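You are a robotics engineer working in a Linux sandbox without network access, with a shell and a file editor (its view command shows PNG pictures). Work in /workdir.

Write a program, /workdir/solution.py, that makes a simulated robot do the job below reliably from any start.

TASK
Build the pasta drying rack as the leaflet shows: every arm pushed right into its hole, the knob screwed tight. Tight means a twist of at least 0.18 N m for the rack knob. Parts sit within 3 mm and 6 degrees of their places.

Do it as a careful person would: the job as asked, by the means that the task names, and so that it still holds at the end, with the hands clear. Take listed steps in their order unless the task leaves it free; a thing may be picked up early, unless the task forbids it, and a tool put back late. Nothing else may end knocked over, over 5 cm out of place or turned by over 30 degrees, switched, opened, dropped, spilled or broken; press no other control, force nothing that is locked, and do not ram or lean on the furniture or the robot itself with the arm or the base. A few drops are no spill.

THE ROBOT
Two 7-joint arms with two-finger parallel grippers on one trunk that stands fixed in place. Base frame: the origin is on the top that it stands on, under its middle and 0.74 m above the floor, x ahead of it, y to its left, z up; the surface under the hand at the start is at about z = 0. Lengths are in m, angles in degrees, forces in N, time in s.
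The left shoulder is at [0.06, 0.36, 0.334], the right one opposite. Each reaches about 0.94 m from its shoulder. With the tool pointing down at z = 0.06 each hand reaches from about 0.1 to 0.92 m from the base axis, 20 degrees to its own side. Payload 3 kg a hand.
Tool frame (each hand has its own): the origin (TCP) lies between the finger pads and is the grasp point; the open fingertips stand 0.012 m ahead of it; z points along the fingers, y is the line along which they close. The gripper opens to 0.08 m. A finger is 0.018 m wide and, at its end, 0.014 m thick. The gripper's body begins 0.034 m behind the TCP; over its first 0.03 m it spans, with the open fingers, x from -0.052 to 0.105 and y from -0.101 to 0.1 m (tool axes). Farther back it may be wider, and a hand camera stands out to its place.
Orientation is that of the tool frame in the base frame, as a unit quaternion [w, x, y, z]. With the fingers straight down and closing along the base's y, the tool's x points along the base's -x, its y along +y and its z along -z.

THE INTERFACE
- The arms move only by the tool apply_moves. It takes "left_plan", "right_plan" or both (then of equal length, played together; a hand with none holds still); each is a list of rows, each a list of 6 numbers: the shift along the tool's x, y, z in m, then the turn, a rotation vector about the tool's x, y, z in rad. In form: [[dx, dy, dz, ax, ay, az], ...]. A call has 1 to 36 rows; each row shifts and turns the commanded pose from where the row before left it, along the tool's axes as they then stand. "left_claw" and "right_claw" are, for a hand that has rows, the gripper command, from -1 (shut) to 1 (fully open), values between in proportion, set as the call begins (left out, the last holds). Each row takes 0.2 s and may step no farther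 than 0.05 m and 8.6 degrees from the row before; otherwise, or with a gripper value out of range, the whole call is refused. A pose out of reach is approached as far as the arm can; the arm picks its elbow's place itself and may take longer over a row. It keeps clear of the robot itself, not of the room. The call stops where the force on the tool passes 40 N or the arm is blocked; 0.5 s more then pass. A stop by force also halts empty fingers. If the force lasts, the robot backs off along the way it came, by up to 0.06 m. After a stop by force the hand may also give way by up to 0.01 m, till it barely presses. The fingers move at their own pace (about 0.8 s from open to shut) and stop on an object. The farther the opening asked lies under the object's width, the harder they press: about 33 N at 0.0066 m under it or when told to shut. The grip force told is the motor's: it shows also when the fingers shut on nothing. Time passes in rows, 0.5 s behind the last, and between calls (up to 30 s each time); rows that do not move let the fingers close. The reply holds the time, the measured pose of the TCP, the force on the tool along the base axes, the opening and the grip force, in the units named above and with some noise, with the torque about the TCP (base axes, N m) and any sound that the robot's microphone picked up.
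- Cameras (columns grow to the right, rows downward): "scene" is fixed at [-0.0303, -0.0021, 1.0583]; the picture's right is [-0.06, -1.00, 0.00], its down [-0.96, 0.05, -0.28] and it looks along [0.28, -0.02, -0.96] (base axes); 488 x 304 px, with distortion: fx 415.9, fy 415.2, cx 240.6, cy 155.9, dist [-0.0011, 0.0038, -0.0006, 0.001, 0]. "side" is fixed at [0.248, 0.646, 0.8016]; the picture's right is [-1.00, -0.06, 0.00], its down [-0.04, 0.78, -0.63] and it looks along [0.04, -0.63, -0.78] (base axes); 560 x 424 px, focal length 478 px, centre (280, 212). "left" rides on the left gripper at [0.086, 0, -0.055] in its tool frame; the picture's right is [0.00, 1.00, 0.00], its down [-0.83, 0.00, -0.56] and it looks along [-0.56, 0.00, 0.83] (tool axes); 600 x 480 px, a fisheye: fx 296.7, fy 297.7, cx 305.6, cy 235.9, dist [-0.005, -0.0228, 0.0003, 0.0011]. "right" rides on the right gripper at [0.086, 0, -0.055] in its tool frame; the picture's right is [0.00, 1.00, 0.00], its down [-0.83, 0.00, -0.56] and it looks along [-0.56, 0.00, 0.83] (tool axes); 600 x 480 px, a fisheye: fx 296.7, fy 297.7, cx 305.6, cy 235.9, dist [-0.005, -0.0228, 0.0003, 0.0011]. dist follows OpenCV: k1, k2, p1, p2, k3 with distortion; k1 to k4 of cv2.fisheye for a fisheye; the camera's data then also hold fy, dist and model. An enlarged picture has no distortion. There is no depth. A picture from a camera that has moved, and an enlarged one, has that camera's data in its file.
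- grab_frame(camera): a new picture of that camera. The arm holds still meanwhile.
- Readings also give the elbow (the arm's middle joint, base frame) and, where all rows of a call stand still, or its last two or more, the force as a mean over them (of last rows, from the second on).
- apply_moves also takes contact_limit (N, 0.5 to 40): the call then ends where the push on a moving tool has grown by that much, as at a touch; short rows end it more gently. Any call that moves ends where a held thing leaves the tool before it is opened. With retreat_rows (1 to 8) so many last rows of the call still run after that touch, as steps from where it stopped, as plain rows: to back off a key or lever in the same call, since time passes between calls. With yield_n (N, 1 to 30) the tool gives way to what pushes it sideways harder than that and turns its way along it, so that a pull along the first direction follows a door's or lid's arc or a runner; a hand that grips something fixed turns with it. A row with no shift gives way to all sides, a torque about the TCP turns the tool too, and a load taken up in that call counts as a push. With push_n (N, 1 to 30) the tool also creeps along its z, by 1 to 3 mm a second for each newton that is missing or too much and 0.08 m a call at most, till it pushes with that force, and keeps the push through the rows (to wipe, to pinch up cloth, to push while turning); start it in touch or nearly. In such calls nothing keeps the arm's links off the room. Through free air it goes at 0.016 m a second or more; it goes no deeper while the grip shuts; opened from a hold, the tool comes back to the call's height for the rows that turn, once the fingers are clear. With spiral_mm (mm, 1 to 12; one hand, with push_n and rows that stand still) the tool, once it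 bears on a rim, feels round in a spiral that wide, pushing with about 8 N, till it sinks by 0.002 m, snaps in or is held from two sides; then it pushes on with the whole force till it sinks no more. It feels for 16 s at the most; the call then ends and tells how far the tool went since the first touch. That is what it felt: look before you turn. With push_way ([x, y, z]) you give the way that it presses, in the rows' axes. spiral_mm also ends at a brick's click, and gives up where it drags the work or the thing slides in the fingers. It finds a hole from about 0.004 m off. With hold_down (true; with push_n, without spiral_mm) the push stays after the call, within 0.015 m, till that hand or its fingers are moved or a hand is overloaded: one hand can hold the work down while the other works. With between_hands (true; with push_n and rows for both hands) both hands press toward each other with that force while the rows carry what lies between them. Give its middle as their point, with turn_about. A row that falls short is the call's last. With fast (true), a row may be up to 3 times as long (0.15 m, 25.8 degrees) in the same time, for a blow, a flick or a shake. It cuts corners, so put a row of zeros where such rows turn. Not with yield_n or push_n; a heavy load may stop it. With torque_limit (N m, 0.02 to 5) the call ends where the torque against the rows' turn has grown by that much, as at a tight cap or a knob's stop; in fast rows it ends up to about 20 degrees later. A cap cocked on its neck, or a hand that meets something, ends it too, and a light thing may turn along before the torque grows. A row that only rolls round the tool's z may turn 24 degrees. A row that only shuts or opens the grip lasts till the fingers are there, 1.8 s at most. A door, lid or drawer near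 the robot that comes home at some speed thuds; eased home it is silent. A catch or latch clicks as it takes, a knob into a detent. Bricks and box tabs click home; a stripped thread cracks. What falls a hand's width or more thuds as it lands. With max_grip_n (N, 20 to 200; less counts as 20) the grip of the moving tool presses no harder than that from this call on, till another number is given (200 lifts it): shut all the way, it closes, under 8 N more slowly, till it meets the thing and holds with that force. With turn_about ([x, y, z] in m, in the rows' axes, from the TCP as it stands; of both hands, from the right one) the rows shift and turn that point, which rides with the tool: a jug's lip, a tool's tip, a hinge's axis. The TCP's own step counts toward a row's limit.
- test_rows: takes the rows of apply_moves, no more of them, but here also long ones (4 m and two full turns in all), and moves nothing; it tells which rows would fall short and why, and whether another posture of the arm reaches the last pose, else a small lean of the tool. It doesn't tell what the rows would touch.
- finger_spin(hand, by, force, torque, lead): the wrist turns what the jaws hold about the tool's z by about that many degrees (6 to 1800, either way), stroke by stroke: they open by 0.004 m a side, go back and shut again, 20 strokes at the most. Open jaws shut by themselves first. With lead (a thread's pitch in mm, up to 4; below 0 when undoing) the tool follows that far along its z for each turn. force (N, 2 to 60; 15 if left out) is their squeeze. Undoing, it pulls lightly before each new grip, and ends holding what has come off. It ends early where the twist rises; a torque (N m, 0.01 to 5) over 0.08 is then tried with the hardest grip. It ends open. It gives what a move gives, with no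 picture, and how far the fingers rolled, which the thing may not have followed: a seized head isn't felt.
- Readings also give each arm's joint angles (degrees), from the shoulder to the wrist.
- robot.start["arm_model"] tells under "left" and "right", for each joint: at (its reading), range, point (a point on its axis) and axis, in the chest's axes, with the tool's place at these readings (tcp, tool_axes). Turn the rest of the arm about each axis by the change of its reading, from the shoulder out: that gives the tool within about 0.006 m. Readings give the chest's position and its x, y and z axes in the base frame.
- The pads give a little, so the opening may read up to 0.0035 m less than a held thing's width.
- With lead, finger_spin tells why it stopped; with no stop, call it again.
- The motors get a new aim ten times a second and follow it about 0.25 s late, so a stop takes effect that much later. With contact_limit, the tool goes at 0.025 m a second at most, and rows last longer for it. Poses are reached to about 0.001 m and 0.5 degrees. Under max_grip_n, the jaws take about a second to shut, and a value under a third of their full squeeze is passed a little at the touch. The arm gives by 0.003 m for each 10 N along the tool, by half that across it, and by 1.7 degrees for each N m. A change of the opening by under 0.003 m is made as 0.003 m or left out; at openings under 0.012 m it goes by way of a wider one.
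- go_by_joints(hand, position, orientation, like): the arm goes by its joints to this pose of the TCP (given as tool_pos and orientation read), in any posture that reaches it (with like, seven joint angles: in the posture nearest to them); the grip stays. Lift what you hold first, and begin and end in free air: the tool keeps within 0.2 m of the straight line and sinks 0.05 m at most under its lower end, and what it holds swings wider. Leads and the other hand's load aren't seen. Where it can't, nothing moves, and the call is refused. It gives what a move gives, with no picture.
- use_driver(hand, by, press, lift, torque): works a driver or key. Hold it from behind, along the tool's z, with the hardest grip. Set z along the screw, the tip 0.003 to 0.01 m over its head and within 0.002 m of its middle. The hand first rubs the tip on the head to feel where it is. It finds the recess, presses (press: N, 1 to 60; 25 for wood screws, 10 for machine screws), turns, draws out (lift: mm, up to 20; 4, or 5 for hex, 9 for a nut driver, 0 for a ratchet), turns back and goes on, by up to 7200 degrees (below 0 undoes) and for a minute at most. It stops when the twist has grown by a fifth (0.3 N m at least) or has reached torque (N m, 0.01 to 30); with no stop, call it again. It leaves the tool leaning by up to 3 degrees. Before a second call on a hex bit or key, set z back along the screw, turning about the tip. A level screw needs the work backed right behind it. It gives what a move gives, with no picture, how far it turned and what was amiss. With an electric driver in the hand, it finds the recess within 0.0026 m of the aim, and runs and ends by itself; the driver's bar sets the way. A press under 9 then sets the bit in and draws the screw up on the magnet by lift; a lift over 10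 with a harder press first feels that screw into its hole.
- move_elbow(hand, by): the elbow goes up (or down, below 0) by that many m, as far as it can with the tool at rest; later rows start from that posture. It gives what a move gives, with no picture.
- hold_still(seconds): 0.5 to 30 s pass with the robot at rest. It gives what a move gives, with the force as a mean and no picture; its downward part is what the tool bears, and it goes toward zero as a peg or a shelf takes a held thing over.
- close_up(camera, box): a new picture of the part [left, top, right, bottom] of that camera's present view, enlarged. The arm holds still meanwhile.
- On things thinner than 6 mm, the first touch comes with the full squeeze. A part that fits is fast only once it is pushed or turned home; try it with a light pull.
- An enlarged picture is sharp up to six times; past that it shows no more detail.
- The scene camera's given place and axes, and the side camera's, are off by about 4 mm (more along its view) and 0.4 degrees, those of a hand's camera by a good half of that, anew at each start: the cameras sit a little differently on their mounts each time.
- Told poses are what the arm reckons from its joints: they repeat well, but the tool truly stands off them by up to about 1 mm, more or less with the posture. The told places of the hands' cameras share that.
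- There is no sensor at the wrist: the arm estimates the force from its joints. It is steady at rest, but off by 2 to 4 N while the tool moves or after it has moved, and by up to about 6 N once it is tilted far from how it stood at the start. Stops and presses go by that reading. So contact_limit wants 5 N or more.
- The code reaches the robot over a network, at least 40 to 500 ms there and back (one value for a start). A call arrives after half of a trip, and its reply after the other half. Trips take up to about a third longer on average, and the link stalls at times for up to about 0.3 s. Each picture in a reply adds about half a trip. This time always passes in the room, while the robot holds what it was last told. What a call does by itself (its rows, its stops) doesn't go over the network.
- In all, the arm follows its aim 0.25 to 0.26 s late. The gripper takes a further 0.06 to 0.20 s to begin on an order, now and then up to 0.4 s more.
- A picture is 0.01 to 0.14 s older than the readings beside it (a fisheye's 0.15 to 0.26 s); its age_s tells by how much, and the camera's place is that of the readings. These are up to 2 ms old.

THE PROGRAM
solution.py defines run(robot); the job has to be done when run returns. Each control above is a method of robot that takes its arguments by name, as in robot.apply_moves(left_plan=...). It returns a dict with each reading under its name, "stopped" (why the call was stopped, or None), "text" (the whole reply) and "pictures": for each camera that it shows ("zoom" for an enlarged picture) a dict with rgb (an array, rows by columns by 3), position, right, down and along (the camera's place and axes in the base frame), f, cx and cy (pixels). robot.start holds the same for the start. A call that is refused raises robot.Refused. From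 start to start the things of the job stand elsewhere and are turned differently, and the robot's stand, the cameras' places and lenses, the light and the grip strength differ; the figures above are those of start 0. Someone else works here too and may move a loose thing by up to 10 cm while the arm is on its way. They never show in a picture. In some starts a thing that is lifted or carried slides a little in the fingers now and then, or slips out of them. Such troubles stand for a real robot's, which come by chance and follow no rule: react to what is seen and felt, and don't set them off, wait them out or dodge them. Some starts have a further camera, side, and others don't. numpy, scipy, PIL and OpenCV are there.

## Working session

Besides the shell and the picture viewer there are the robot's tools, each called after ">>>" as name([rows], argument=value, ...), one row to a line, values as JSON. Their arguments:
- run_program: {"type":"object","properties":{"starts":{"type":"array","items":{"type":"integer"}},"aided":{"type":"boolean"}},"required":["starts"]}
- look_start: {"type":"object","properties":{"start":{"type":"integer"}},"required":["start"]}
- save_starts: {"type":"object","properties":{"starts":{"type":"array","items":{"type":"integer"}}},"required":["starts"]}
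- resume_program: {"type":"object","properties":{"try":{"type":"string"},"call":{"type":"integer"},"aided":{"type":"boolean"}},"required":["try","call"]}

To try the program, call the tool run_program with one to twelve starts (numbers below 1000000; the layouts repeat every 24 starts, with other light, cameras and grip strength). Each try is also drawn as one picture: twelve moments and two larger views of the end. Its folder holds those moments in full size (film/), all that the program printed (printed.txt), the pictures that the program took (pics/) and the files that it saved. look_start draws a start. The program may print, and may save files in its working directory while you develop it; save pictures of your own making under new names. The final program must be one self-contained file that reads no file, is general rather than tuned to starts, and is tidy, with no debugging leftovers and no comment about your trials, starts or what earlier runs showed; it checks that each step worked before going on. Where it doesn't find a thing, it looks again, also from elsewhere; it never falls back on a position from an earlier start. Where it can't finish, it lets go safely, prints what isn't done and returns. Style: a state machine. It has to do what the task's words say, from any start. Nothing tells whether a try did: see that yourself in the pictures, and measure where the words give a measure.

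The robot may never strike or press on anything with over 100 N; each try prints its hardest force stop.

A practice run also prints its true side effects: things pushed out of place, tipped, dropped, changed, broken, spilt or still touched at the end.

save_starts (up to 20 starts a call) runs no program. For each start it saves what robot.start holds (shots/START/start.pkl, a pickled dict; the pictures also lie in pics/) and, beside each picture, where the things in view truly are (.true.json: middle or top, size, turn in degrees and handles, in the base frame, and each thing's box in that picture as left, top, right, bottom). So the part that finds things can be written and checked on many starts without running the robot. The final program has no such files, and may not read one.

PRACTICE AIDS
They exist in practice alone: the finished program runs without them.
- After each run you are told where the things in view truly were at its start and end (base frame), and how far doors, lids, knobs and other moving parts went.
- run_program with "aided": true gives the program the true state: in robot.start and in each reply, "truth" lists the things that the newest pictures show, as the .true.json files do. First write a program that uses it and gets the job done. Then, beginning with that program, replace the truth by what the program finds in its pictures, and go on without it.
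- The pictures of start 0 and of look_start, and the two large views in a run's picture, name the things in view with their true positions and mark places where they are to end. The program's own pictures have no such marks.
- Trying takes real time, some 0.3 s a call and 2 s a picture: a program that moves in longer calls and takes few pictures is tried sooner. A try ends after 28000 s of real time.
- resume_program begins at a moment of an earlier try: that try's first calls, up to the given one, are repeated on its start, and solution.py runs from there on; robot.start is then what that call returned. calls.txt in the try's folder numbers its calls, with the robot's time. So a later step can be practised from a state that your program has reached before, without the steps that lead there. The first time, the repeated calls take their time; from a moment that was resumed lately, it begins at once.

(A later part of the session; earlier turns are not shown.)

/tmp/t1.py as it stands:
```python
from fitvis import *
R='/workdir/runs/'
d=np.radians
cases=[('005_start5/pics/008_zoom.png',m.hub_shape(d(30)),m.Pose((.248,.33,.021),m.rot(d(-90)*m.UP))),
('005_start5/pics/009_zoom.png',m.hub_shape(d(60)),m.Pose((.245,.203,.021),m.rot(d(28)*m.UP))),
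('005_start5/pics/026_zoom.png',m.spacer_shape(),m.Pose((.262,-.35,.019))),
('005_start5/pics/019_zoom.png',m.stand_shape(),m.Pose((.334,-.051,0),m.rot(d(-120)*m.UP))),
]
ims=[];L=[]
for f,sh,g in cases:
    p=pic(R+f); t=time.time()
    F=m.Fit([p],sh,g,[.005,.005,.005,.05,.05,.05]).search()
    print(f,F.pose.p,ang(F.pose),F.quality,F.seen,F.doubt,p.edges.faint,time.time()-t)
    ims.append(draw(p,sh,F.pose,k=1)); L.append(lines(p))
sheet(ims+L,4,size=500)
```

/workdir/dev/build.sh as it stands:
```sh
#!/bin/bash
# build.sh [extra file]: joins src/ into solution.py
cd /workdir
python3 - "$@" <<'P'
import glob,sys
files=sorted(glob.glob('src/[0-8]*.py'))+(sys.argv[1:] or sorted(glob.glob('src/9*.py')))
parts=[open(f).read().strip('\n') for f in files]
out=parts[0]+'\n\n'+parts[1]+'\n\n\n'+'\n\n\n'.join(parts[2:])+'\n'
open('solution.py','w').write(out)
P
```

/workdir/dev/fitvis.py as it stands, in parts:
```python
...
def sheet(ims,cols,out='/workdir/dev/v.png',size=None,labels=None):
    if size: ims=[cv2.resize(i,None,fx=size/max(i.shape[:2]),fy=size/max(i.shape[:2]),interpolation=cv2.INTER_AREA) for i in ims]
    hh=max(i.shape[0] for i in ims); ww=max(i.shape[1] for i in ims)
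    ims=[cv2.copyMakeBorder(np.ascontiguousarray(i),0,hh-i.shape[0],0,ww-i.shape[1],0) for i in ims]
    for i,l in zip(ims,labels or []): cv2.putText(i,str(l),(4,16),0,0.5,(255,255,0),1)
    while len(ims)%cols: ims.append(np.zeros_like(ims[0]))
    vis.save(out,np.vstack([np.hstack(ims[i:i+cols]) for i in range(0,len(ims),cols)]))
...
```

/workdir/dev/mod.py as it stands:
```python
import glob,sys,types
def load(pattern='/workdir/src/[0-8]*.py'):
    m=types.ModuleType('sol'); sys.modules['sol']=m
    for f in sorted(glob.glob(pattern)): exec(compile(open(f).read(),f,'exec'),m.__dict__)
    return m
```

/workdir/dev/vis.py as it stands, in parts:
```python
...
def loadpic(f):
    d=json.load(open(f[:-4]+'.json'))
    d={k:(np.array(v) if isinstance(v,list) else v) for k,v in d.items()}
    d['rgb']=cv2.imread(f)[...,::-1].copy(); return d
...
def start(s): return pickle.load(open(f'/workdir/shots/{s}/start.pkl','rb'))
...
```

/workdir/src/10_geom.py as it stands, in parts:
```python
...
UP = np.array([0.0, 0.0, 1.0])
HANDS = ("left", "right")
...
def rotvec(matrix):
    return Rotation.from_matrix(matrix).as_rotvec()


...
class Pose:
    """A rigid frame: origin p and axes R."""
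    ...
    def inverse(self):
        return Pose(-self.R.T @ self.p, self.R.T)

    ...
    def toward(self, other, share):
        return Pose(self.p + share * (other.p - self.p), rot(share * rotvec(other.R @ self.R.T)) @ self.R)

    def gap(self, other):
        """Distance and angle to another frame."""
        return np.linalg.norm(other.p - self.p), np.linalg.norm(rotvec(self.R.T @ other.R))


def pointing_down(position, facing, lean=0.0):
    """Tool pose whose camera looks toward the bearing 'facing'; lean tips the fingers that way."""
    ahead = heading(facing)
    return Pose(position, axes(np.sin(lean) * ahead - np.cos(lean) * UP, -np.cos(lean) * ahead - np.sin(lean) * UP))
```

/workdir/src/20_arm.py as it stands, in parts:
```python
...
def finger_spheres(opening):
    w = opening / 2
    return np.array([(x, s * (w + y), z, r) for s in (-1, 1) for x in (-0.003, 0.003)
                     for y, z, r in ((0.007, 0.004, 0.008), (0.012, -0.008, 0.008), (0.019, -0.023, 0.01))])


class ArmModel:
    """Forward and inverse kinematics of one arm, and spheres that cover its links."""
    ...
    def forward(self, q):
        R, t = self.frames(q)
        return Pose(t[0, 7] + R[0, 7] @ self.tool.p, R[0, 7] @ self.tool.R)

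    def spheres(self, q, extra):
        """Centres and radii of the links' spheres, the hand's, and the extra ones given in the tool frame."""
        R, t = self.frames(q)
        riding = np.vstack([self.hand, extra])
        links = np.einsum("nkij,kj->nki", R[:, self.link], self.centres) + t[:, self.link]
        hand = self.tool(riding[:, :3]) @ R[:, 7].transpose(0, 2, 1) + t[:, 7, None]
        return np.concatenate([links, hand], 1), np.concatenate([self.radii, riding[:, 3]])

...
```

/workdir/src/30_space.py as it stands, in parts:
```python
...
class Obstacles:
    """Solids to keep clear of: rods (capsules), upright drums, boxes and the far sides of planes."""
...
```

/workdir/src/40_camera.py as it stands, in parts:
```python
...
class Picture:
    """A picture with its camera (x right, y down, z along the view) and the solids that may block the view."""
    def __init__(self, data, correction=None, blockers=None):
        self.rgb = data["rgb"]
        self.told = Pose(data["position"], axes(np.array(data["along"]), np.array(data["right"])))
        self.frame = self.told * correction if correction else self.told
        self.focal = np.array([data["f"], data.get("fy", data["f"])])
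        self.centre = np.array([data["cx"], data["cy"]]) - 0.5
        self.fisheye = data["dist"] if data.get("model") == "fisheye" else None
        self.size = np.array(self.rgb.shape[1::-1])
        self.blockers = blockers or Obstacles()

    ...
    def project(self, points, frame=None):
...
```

View /workdir/dev/v.png

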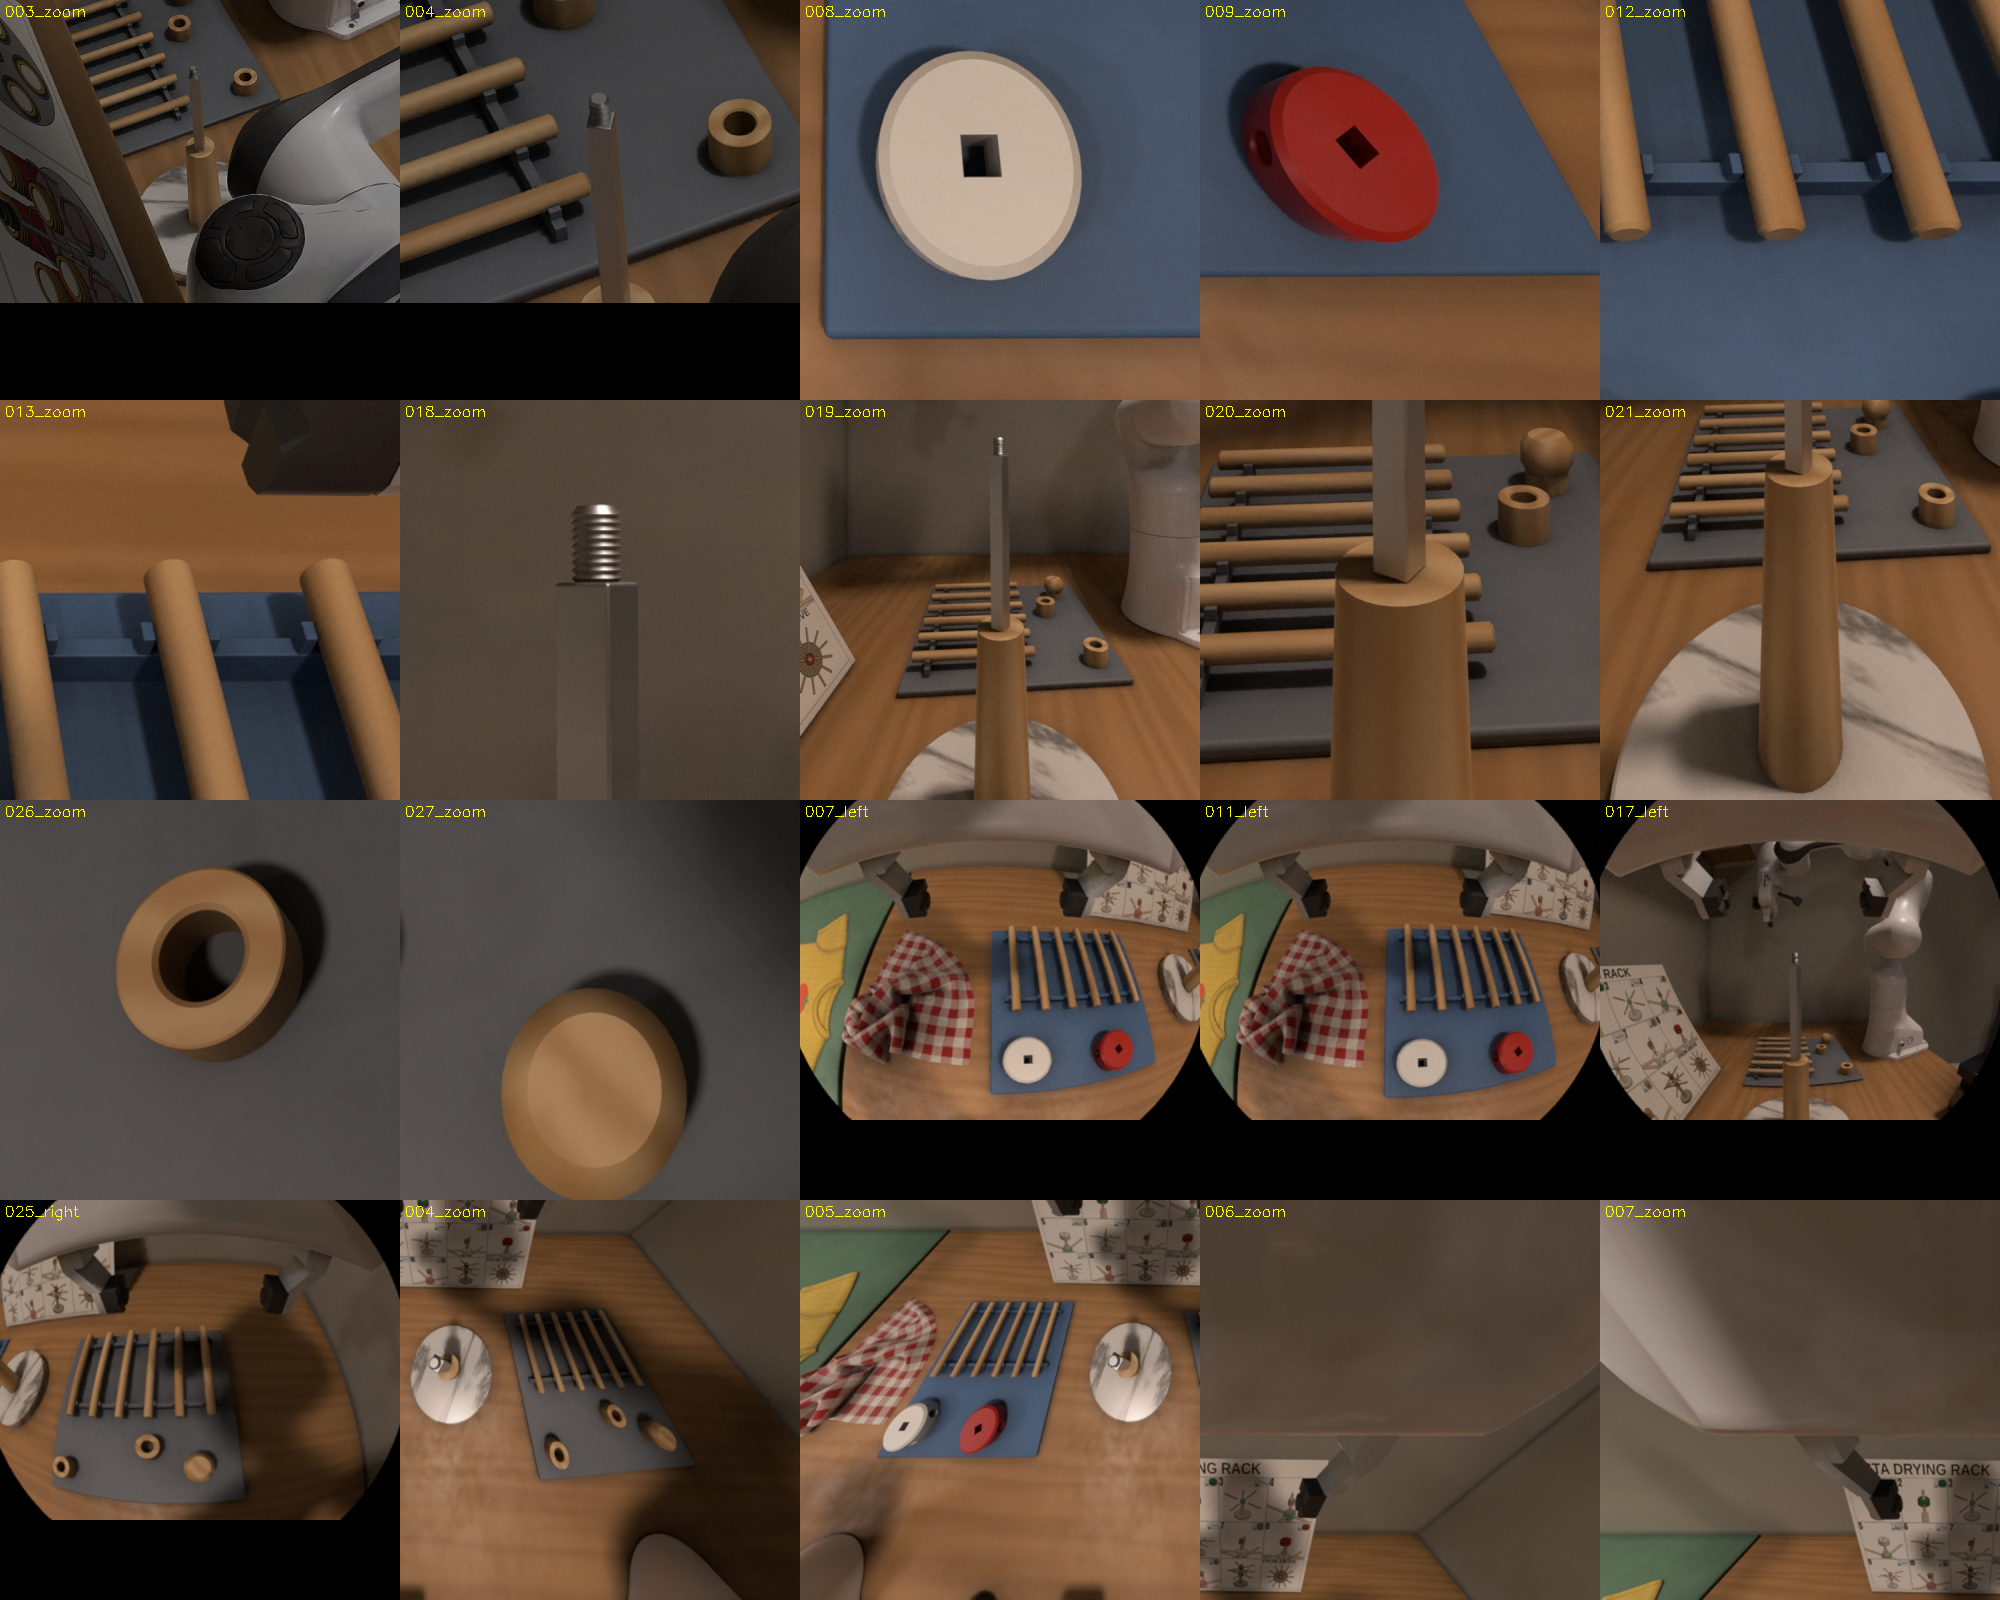

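```bash
cd /workdir && echo $PYTHONPATH; cat > py <<'E'
#!/bin/bash
cd /workdir; OMP_NUM_THREADS=1 OPENBLAS_NUM_THREADS=1 PYTHONPATH=/workdir/dev:$PYTHONPATH exec python3 "$@"
E
chmod +x py; ./py /tmp/t1.py
```

```text
005_start5/pics/008_zoom.png [0.2508 0.3313 0.0143] [  0.0289   0.1681 -89.6446] 0.9648679581963083 1.0 [0.0001 0.0001 0.0002 0.0065 0.0058 0.0211] 0.016179800033569336 0.1171560287475586
005_start5/pics/009_zoom.png [0.2481 0.2043 0.0138] [ 0.3818  0.0559 27.6228] 0.7663432268051201 1.0 [0.0001 0.0003 0.0004 0.0043 0.0041 0.0074] 0.02062608953565359 0.10716533660888672
005_start5/pics/026_zoom.png [ 0.2659 -0.3486  0.0144] [ 0.7811 -0.4351 -0.0003] 0.8676199818454027 1.0 [0.0001 0.0001 0.0003 0.0037 0.0031 0.05  ] 0.012 0.08449649810791016
005_start5/pics/019_zoom.png [ 0.3322 -0.0552  0.0034] [   0.0042    1.0789 -121.1641] 0.6312403084790992 0.6172506738544474 [0.0001 0.0011 0.0007 0.0037 0.0009 0.027 ] 0.03234654385596514 0.08589744567871094
```

View /workdir/dev/v.png

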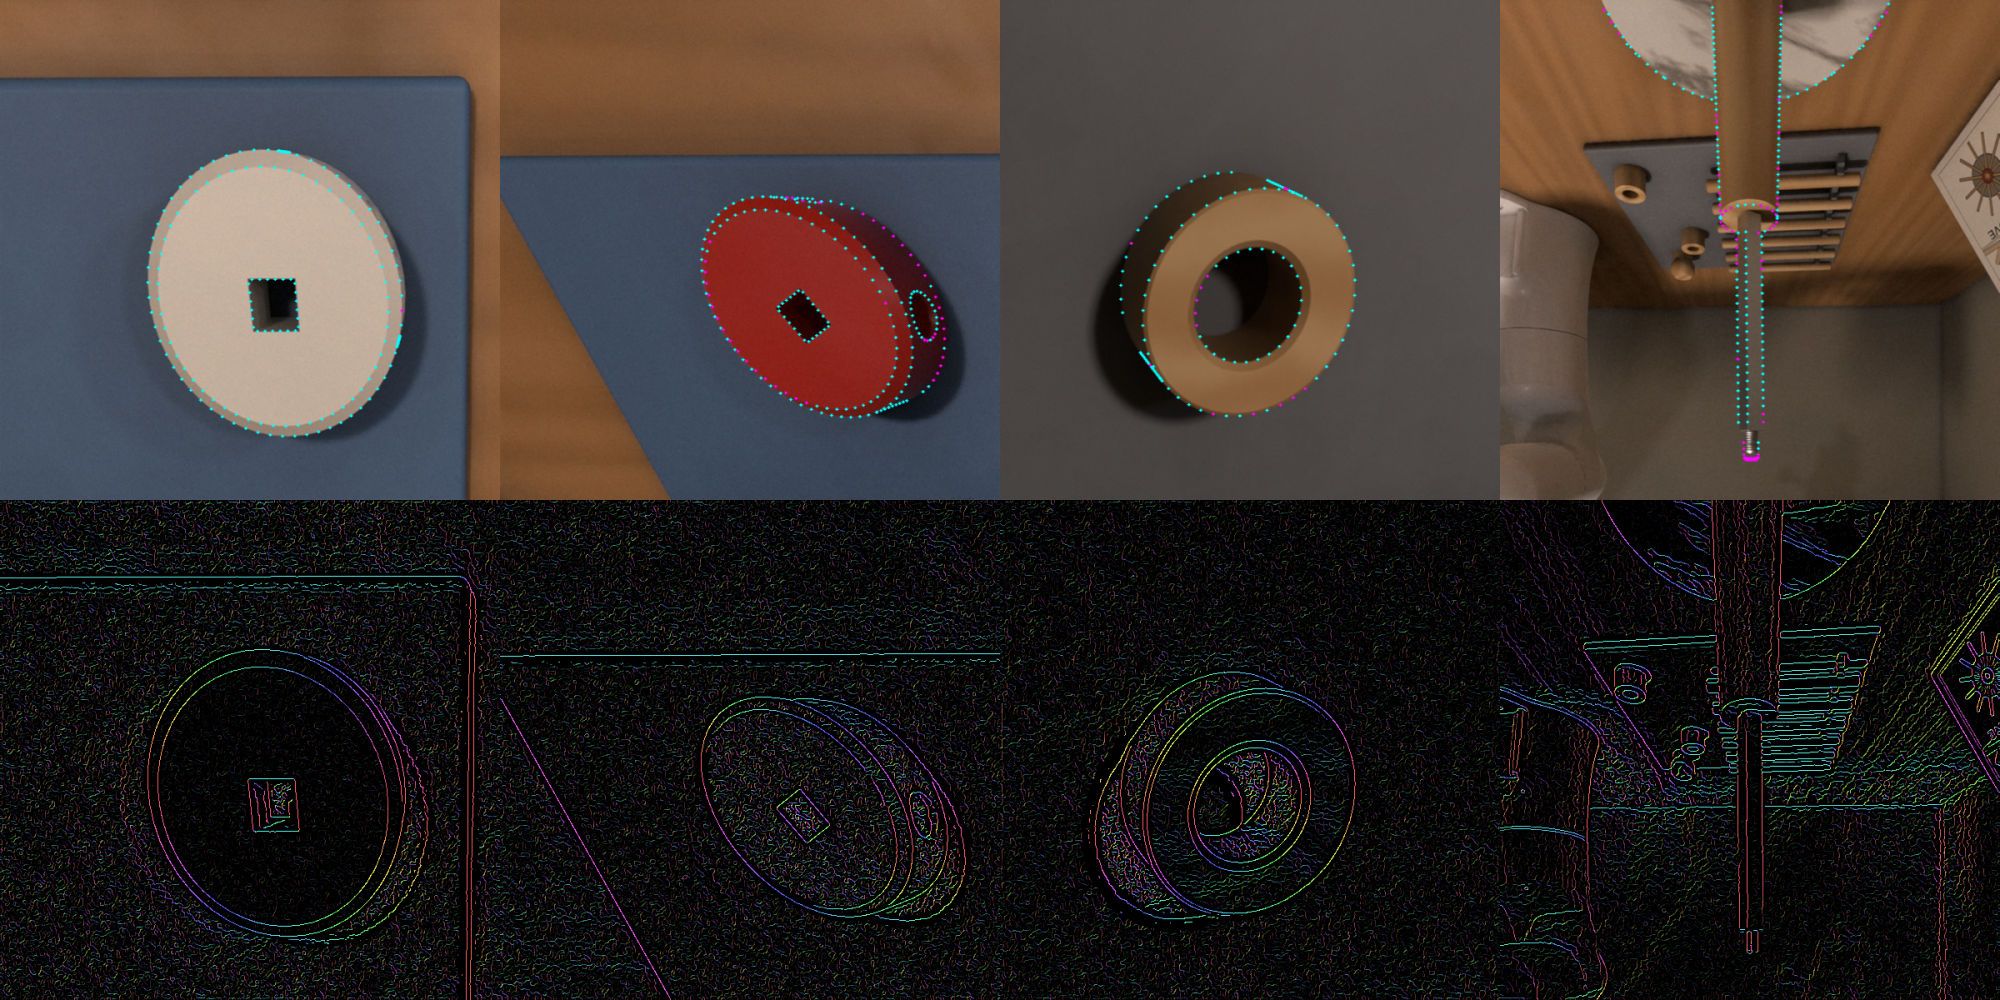

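```bash
cd /workdir && cat > src/50_body.py <<'E'
# ---------------------------------------------------------------- the robot


class Setback(Exception):
    """A step did not work; the state machine looks again and retries."""


class Body:
    """The robot's controls in terms of poses."""

    def __init__(self, robot):
        self.robot, self.reading = robot, robot.start
        chest = Pose(robot.start["chest position"], np.array(robot.start["chest axes"]).T)
        self.arms = {hand: ArmModel(robot.start["arm_model"][hand], chest) for hand in HANDS}
        self.lens = {name: Picture(data) for name, data in robot.start["pictures"].items()}
        self.mount = {hand: self.pose(hand).inverse() * self.lens[hand].told for hand in HANDS}
        self.correction = {name: Pose() for name in self.lens}

    def pose(self, hand):
        w, x, y, z = self.reading[hand + "_orientation"]
        return Pose(self.reading[hand + "_tool_pos"], Rotation.from_quat([x, y, z, w]).as_matrix())

    def joints(self, hand):
        return np.radians(self.reading[hand + "_joint angles"])

    def opening(self, hand):
        return self.reading[hand + "_width"]

    def force(self, hand):
        return np.array(self.reading[hand + "_force"])

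    def rest(self, seconds=0.5):
        self.reading = self.robot.hold_still(seconds=seconds)

    def swing(self, hand, q):
        """Goes by the joints to this posture."""
        pose = self.arms[hand].forward(q)
        x, y, z, w = Rotation.from_matrix(pose.R).as_quat()
        self.reading = self.robot.go_by_joints(hand=hand, position=pose.p.tolist(), like=np.degrees(q).tolist(),
                                               orientation=[float(v) for v in (w, x, y, z)])
        return self.reading["stopped"]

    def glide(self, hand, goal, pace=0.035, opening=None, settle=0, **options):
        """Goes straight to a pose, at most pace in a row, and tells why it was stopped, if it was."""
        here = self.pose(hand)
        distance, angle = here.gap(goal)
        count = int(max(distance / pace, angle / 0.13)) + 1
        poses = [here.toward(goal, k / count) for k in range(count + 1)]
        steps = [a.inverse() * b for a, b in zip(poses, poses[1:])]
        rows = [[*step.p.tolist(), *rotvec(step.R).tolist()] for step in steps] + [[0.0] * 6] * settle
        if opening is not None:
            options[hand + "_claw"] = opening / 0.04 - 1
        for first in range(0, len(rows), 36):
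            self.reading = self.robot.apply_moves(**{hand + "_plan": rows[first:first + 36]}, **options)
            if self.reading["stopped"]:
                break
        return self.reading["stopped"]

    def jaws(self, hand, opening, **options):
        """Sets the opening, with the arm at rest."""
        self.reading = self.robot.apply_moves(**{hand + "_plan": [[0.0] * 6], hand + "_claw": opening / 0.04 - 1}, **options)

    def camera(self, name, tool=None):
        """A camera's frame; for a hand's camera, with the tool as it stands or at the given pose."""
        told = (tool or self.pose(name)) * self.mount[name] if name in HANDS else self.lens[name].told
        return told * self.correction[name]

    def look(self, name, points=None):
        """A picture from a camera, enlarged round the points if any are given."""
        lens = self.lens[name]
        if points is None and name in HANDS:
            self.reading = self.robot.grab_frame(camera=name)
            return Picture(self.reading["pictures"][name], self.correction[name], self.solids(name))
        low, high = np.zeros(2), lens.size
        if points is not None:
            pixels = lens.project(points, self.camera(name))
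            half = np.clip(np.ptp(pixels, axis=0).max() / 2, 50, lens.size.min() / 2)
            middle = np.clip((pixels.min(0) + pixels.max(0)) / 2, half, lens.size - half)
            low, high = middle - half, middle + half
        self.reading = self.robot.close_up(camera=name, box=[int(v) for v in (*low, *high)])
        return Picture(self.reading["pictures"]["zoom"], self.correction[name], self.solids(name))

    def solids(self, camera=None):
        """The robot's own parts, as they may block the view of this camera."""
        balls, boxes = [], []
        for hand in HANDS:
            tool, arm = self.pose(hand), self.arms[hand]
            centres, radii = arm.spheres(self.joints(hand), finger_spheres(self.opening(hand)))
            keep = np.ones(len(radii), bool)
            if hand == camera:
                keep[len(arm.link):len(arm.link) + len(arm.hand)] = False
                boxes.append((tool * Pose((0, 0, -0.07)), np.array([0.0235, 0.102, 0.036])))
            balls += [(c, c, r) for c, r in zip(centres[0, keep], radii[keep])]
        return Obstacles(rods=balls, boxes=boxes)


def ball(centre, radius):
    """Points that span a ball."""
    return centre + radius * np.vstack([np.eye(3), -np.eye(3)])
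E
cat > dev/t_cal.py <<'E'
def run(robot):
    import pickle
    b = Body(robot); d = np.radians; log = []
    def shot(h, name, pts):
        p = b.look(h, pts); log.append((name, h, b.reading['pictures']['zoom'], b.pose(h).p, b.pose(h).R, b.joints(h)))
    def go(h, p, f, lean=0):
        s = b.glide(h, pointing_down(p, d(f), d(lean)), settle=3); print(h, p, f, lean, s, b.pose(h).p, np.degrees(b.joints(h)).round())
    def aim(h, c, f, lean, dist, off=25):
        # camera at dist from c, which it sees at 'off' degrees from the tool's z
        T = pointing_down((0, 0, 0), d(f), d(lean))
        cam = c - dist * (T.R @ np.array([-np.sin(d(off)), 0, np.cos(d(off))]))
        go(h, cam - T.R @ np.array([0.086, 0, -0.055]), f, lean)
    S = np.array([0.334, -0.051, 0.0])
    go('right', (0.42, -0.36, 0.42), 0)
    go('left', (0.42, 0.2, 0.40), 0)
    for f, lean, dist, off in [(-60, 0, 0.16, 30), (-130, 0, 0.16, 30), (10, 0, 0.16, 30), (-60, 0, 0.16, 5), (-60, 25, 0.18, 30), (-60, 50, 0.19, 30), (-90, 50, 0.19, 30)]:
        aim('left', S + 0.275 * UP, f, lean, dist, off)
        shot('left', 'stand', np.vstack([ball(S + 0.02 * UP, 0.1), ball(S + 0.28 * UP, 0.015)]))
        shot('left', 'stand', ball(S + 0.272 * UP, 0.02))
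        shot('left', 'stand', ball(S + 0.15 * UP, 0.03))
    go('left', (0.36, 0.2, 0.36), -60); go('left', (0.36, 0.25, 0.2), 0)
    H = np.array([0.245, 0.203, 0.021])
    for f, lean, dist, off in [(0, 0, 0.16, 45), (-160, 0, 0.18, 30), (-130, 25, 0.2, 35), (-160, 35, 0.2, 35)]:
        if f == 0: continue
        go('left', (0.33, 0.25, 0.18), f) if lean == 0 else None
        aim('left', H, f, lean, dist, off); shot('left', 'red', ball(H, 0.045))
    D = np.array([0.39, 0.26, 0.024])
    go('left', (0.39, 0.26, 0.12), -160)
    for f, lean, dist, off in [(-90, 0, 0.15, 30), (0, 0, 0.15, 30), (0, 30, 0.15, 30)]:
        aim('left', D, f, lean, dist, off); shot('left', 'dowel', ball(D, 0.09))
        shot('left', 'dowel', ball(D + (0.075, 0, 0), 0.02)); shot('left', 'dowel', ball(D - (0.075, 0, 0), 0.02))
    go('left', (0.39, 0.36, 0.40), 0)
    go('right', (0.40, -0.38, 0.25), 0); go('right', (0.38, -0.38, 0.2), 160)
    K = np.array([0.215, -0.415, 0.028]); P = np.array([0.262, -0.35, 0.019])
    for f, lean, dist, off in [(170, 0, 0.2, 45), (170, 20, 0.2, 35), (140, 35, 0.2, 35), (170, 42, 0.24, 35), (185, 42, 0.24, 35)]:
        aim('right', K, f, lean, dist, off); shot('right', 'knob', ball(K, 0.04)); shot('right', 'spacer', ball(P, 0.025))
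    pickle.dump(log, open('log.pkl', 'wb'))
E
cat > /tmp/t2.py <<'E'
from fitvis import *
p=vis.loadpic('/workdir/runs/005_start5/pics/027_zoom.png')
print(vis.onz(p,np.array([600-292,600-430.]),0.046))
E
./py /tmp/t2.py; dev/build.sh dev/t_cal.py
```

```text
[ 0.242  -0.4095  0.046 ]
```

```bash
cd /workdir && sed -i 's/K = np.array(\[0.215, -0.415, 0.028\])/K = np.array([0.24, -0.41, 0.028])/' dev/t_cal.py && dev/build.sh dev/t_cal.py
```

```text
(no output)
```

>>> run_program(starts=[5])

```text
start 5: the program crashed; ended at 8 s after 4 calls; force stops 0; side effects: none; picture: runs/014_start5/film.png
truly, at the start (base frame, m): pasta rack stand middle [0.334, -0.051, 0.141], turned -120.0 degrees; green rack hub middle [0.057, 0.129, 0.013], turned -69.0 degrees; rack arm middle [0.39, 0.34, 0.024], turned 0.0 degrees; rack arm middle [0.368, -0.223, 0.024], turned 3.0 degrees; rack arm middle [0.39, 0.3, 0.024], turned 0.0 degrees; rack arm middle [0.37, -0.263, 0.024], turned 3.0 degrees; rack spacer middle [0.216, -0.231, 0.019], turned 72.0 degrees; white rack hub middle [0.248, 0.33, 0.021], turned -60.0 degrees; rack arm middle [0.39, 0.26, 0.024], turned 0.0 degrees; rack arm middle [0.373, -0.303, 0.024], turned 3.0 degrees; rack arm middle [0.39, 0.22, 0.024], turned 0.0 degrees; rack arm middle [0.375, -0.343, 0.024], turned 3.0 degrees; rack spacer middle [0.262, -0.35, 0.019], turned 154.0 degrees; red rack hub middle [0.245, 0.203, 0.021], turned 88.0 degrees; rack arm middle [0.39, 0.18, 0.024], turned 0.0 degrees; rack arm middle [0.378, -0.383, 0.024], turned 3.0 degrees
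truly, at the end (base frame, m): pasta rack stand middle [0.334, -0.051, 0.141], turned -120.0 degrees; green rack hub middle [0.057, 0.129, 0.013], turned -69.0 degrees; rack arm middle [0.39, 0.34, 0.024], turned 0.0 degrees; rack arm middle [0.368, -0.223, 0.024], turned 3.0 degrees; rack arm middle [0.39, 0.3, 0.024], turned 0.0 degrees; rack arm middle [0.37, -0.263, 0.024], turned 3.0 degrees; rack spacer middle [0.216, -0.231, 0.019], turned 72.0 degrees; white rack hub middle [0.248, 0.33, 0.021], turned -60.0 degrees; rack arm middle [0.39, 0.26, 0.024], turned 0.0 degrees; rack arm middle [0.373, -0.303, 0.024], turned 3.0 degrees; rack arm middle [0.39, 0.22, 0.024], turned 0.0 degrees; rack arm middle [0.375, -0.343, 0.024], turned 3.0 degrees; rack spacer middle [0.262, -0.35, 0.019], turned 154.0 degrees; red rack hub middle [0.245, 0.203, 0.021], turned 88.0 degrees; rack arm middle [0.39, 0.18, 0.024], turned 0.0 degrees; rack arm middle [0.378, -0.383, 0.024], turned 3.0 degrees
right (0.42, -0.36, 0.42) 0 0 None [ 0.4199 -0.3594  0.4191] [  5. -36.  -4. 140.  -2.  76.   3.]
left (0.42, 0.2, 0.4) 0 0 None [0.4201 0.1999 0.4005] [ 12. -30.  10. 138.   6.  72.  19.]
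left [ 0.337      -0.05619615  0.35856406] -60 0 None [ 0.3362 -0.0561  0.3578] [ 30. -10.  25. 125.   5.  64.  -8.]
Traceback (most recent call last):
  File "solution.py", line 792, in run
    shot('left', 'stand', np.vstack([ball(S + 0.02 * UP, 0.1), ball(S + 0.28 * UP, 0.015)]))
    ~~~~^^^^^^^^^^^^^^^^^^^^^^^^^^^^^^^^^^^^^^^^^^^^^^^^^^^^^^^^^^^^^^^^^^^^^^^^^^^^^^^^^^^^
  File "solution.py", line 779, in shot
    p = b.look(h, pts); log.append((name, h, b.reading['pictures']['zoom'], b.pose(h).p, b.pose(h).R, b.joints(h)))
  File "solution.py", line 754, in look
    return Picture(self.reading["pictures"]["zoom"], self.correction[name], self.solids(name))
                                                                            ~~~~~~~~~~~^^^^^^
  File "solution.py", line 760, in solids
    tool, arm = self.pose(hand), self.arms[hand]
                ~~~~~~~~~^^^^^^
  File "solution.py", line 693, in pose
    w, x, y, z = self.reading[hand + "_orientation"]
                 ~~~~~~~~~~~~^^^^^^^^^^^^^^^^^^^^^^^
KeyError: 'left_orientation'
```

```bash
cd /workdir && python3 - <<'P'
s=open('src/50_body.py').read()
s=s.replace('''            self.reading = self.robot.grab_frame(camera=name)
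            return Picture(self.reading["pictures"][name], self.correction[name], self.solids(name))
''','''            return Picture(self.robot.grab_frame(camera=name)["pictures"][name], self.correction[name], self.solids(name))
''')
s=s.replace('''        self.reading = self.robot.close_up(camera=name, box=[int(v) for v in (*low, *high)])
        return Picture(self.reading["pictures"]["zoom"], self.correction[name], self.solids(name))
''','''        reply = self.robot.close_up(camera=name, box=[int(v) for v in (*low, *high)])
        return Picture(reply["pictures"]["zoom"], self.correction[name], self.solids(name))
''')
open('src/50_body.py','w').write(s)
s=open('src/40_camera.py').read()
s=s.replace('''        self.rgb = data["rgb"]
''','''        self.data, self.rgb = data, data["rgb"]
''')
open('src/40_camera.py','w').write(s)
s=open('dev/t_cal.py').read()
s=s.replace("b.reading['pictures']['zoom']","p.data")
open('dev/t_cal.py','w').write(s)
P
dev/build.sh dev/t_cal.py
```

```text
(no output)
```

>>> run_program(starts=[5])

```text
start 5: the program ran to its end; ended at 77 s after 70 calls; force stops 0; side effects: none; picture: runs/015_start5/film.png
truly, at the start (base frame, m): pasta rack stand middle [0.334, -0.051, 0.141], turned -120.0 degrees; green rack hub middle [0.057, 0.129, 0.013], turned -69.0 degrees; rack arm middle [0.39, 0.34, 0.024], turned 0.0 degrees; rack arm middle [0.368, -0.223, 0.024], turned 3.0 degrees; rack arm middle [0.39, 0.3, 0.024], turned 0.0 degrees; rack arm middle [0.37, -0.263, 0.024], turned 3.0 degrees; rack spacer middle [0.216, -0.231, 0.019], turned 72.0 degrees; white rack hub middle [0.248, 0.33, 0.021], turned -60.0 degrees; rack arm middle [0.39, 0.26, 0.024], turned 0.0 degrees; rack arm middle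 [0.373, -0.303, 0.024], turned 3.0 degrees; rack arm middle [0.39, 0.22, 0.024], turned 0.0 degrees; rack arm middle [0.375, -0.343, 0.024], turned 3.0 degrees; rack spacer middle [0.262, -0.35, 0.019], turned 154.0 degrees; red rack hub middle [0.245, 0.203, 0.021], turned 88.0 degrees; rack arm middle [0.39, 0.18, 0.024], turned 0.0 degrees; rack arm middle [0.378, -0.383, 0.024], turned 3.0 degrees
truly, at the end (base frame, m): pasta rack stand middle [0.334, -0.051, 0.141], turned -120.0 degrees; green rack hub middle [0.057, 0.129, 0.013], turned -69.0 degrees; rack arm middle [0.39, 0.34, 0.024], turned 0.0 degrees; rack arm middle [0.368, -0.223, 0.024], turned 3.0 degrees; rack arm middle [0.39, 0.3, 0.024], turned 0.0 degrees; rack arm middle [0.37, -0.263, 0.024], turned 3.0 degrees; rack spacer middle [0.216, -0.231, 0.019], turned 72.0 degrees; white rack hub middle [0.248, 0.33, 0.021], turned -60.0 degrees; rack arm middle [0.39, 0.26, 0.024], turned 0.0 degrees; rack arm middle [0.373, -0.303, 0.024], turned 3.0 degrees; rack arm middle [0.39, 0.22, 0.024], turned 0.0 degrees; rack arm middle [0.375, -0.343, 0.024], turned 3.0 degrees; rack spacer middle [0.262, -0.35, 0.019], turned 154.0 degrees; red rack hub middle [0.245, 0.203, 0.021], turned 88.0 degrees; rack arm middle [0.39, 0.18, 0.024], turned 0.0 degrees; rack arm middle [0.378, -0.383, 0.024], turned 3.0 degrees
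133  0.3802] [ 27.   1.  30. 110.  -1.  69.  -3.]
left [ 0.31086955 -0.01093689  0.364742  ] -60 25 None [ 0.3116 -0.0107  0.3646] [ 34. -32.  22. 151.  23.  36. -21.]
left [0.28914935 0.0266836  0.33851966] -60 50 None [0.2884 0.0264 0.3387] [ 68. -37.   0. 172.  47.  -7. -42.]
left [0.334      0.03870129 0.33851966] -90 50 None [0.3338 0.039  0.3388] [ 82. -43. -39. 164.  32.  16. -74.]
left (0.36, 0.2, 0.36) -60 0 None [0.3606 0.2003 0.3603] [ 34. -39.  -6. 150.  -4.  69. -29.]
left (0.36, 0.25, 0.2) 0 0 None [0.3599 0.2497 0.2003] [ 18. -28.   2. 169.   2.  39.  19.]
left (0.33, 0.25, 0.18) -160 0 None [0.3304 0.2495 0.1795] [  45.  -34.  -31.  173.  -26.   39. -120.]
left [0.24875877 0.20436808 0.12188457] -160 0 None [0.3033 0.2345 0.1607] [ 73. -49. -63. 174. -59.  52. -95.]
left [0.29129267 0.25816945 0.10749824] -130 25 None [0.2911 0.2588 0.1076] [ 74. -39. -86. 173. -37.  37. -98.]
left [0.32576164 0.23239483 0.09367824] -160 35 None [0.3254 0.232  0.0935] [ 104.  -46. -102.  155.  -33.   56. -120.]
left (0.39, 0.26, 0.12) -160 0 None [0.3906 0.2606 0.1206] [  88.  -27.  -84.  162.  -55.   34. -105.]
left [0.39       0.249      0.09890381] -90 0 None [0.3898 0.249  0.0986] [ 98.  -9. -88. 164. -30.  19. -50.]
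left [0.401      0.26       0.09890381] 0 0 None [0.4008 0.2595 0.0987] [ 88.  -2. -73. 164.  -4.  17.  20.]
left [0.36207437 0.26       0.0943686 ] 0 30 stopped in row 3 (left hand): the arm was blocked (arm near the robot's body); the commanded pose is now the measured one [0.3904 0.2582 0.0972] [ 72.  -0. -64. 168. -45.   3.  53.]
left (0.39, 0.36, 0.4) 0 0 None [0.3904 0.3602 0.4002] [ 52. -56. -38. 145. -31.  86.  31.]
right (0.4, -0.38, 0.25) 0 0 None [ 0.3997 -0.3796  0.2499] [  3. -31.  -7. 162.  -5.  49.   0.]
right (0.38, -0.38, 0.2) 160 0 None [ 0.3798 -0.3801  0.1996] [  31.  -34.  -41.  167.  -32.   45. -141.]
right [ 0.29457938 -0.41962382  0.11442136] 170 0 None [ 0.3313 -0.402   0.1518] [  36.  -45.  -63.  174.  -58.   48. -136.]
right [ 0.30323031 -0.42114921  0.12044593] 170 20 None [ 0.3036 -0.4217  0.1206] [  50.  -36.  -75.  166.  -44.   58. -151.]
right [ 0.30583749 -0.46524422  0.10067824] 140 35 None [ 0.3061 -0.465   0.101 ] [  62.  -33.  -98.  155.  -28.   62. -144.]
right [ 0.37111354 -0.43311885  0.09866052] 170 42 None [ 0.3711 -0.4336  0.0979] [  95.  -41. -111.  139.  -35.   79. -152.]
right [ 0.37262955 -0.39839642  0.09866052] 185 42 None [ 0.3725 -0.3988  0.0986] [ 102.  -41. -110.  140.  -39.   81. -156.]
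```

```bash
cd /workdir && ls runs/015_start5; cat > /tmp/t3.py <<'E'
from fitvis import *
import pickle
log=pickle.load(open('/workdir/runs/015_start5/log.pkl','rb'))
print([(i,l[0]) for i,l in enumerate(log)])
sel=[0,1,2,9,10,12,13,15,16,17,21,22,23,25,26,28,29,33,35,37,39,41,40,42]
sheet([log[i][2]['rgb'][::-1,::-1] for i in sel],6,size=300,labels=sel)
E
./py /tmp/t3.py
```

```text
calls.txt
film
film.png
log.pkl
pics
printed.txt
solution.py
[(0, 'stand'), (1, 'stand'), (2, 'stand'), (3, 'stand'), (4, 'stand'), (5, 'stand'), (6, 'stand'), (7, 'stand'), (8, 'stand'), (9, 'stand'), (10, 'stand'), (11, 'stand'), (12, 'stand'), (13, 'stand'), (14, 'stand'), (15, 'stand'), (16, 'stand'), (17, 'stand'), (18, 'stand'), (19, 'stand'), (20, 'stand'), (21, 'red'), (22, 'red'), (23, 'red'), (24, 'dowel'), (25, 'dowel'), (26, 'dowel'), (27, 'dowel'), (28, 'dowel'), (29, 'dowel'), (30, 'dowel'), (31, 'dowel'), (32, 'dowel'), (33, 'knob'), (34, 'spacer'), (35, 'knob'), (36, 'spacer'), (37, 'knob'), (38, 'spacer'), (39, 'knob'), (40, 'spacer'), (41, 'knob'), (42, 'spacer')]
```

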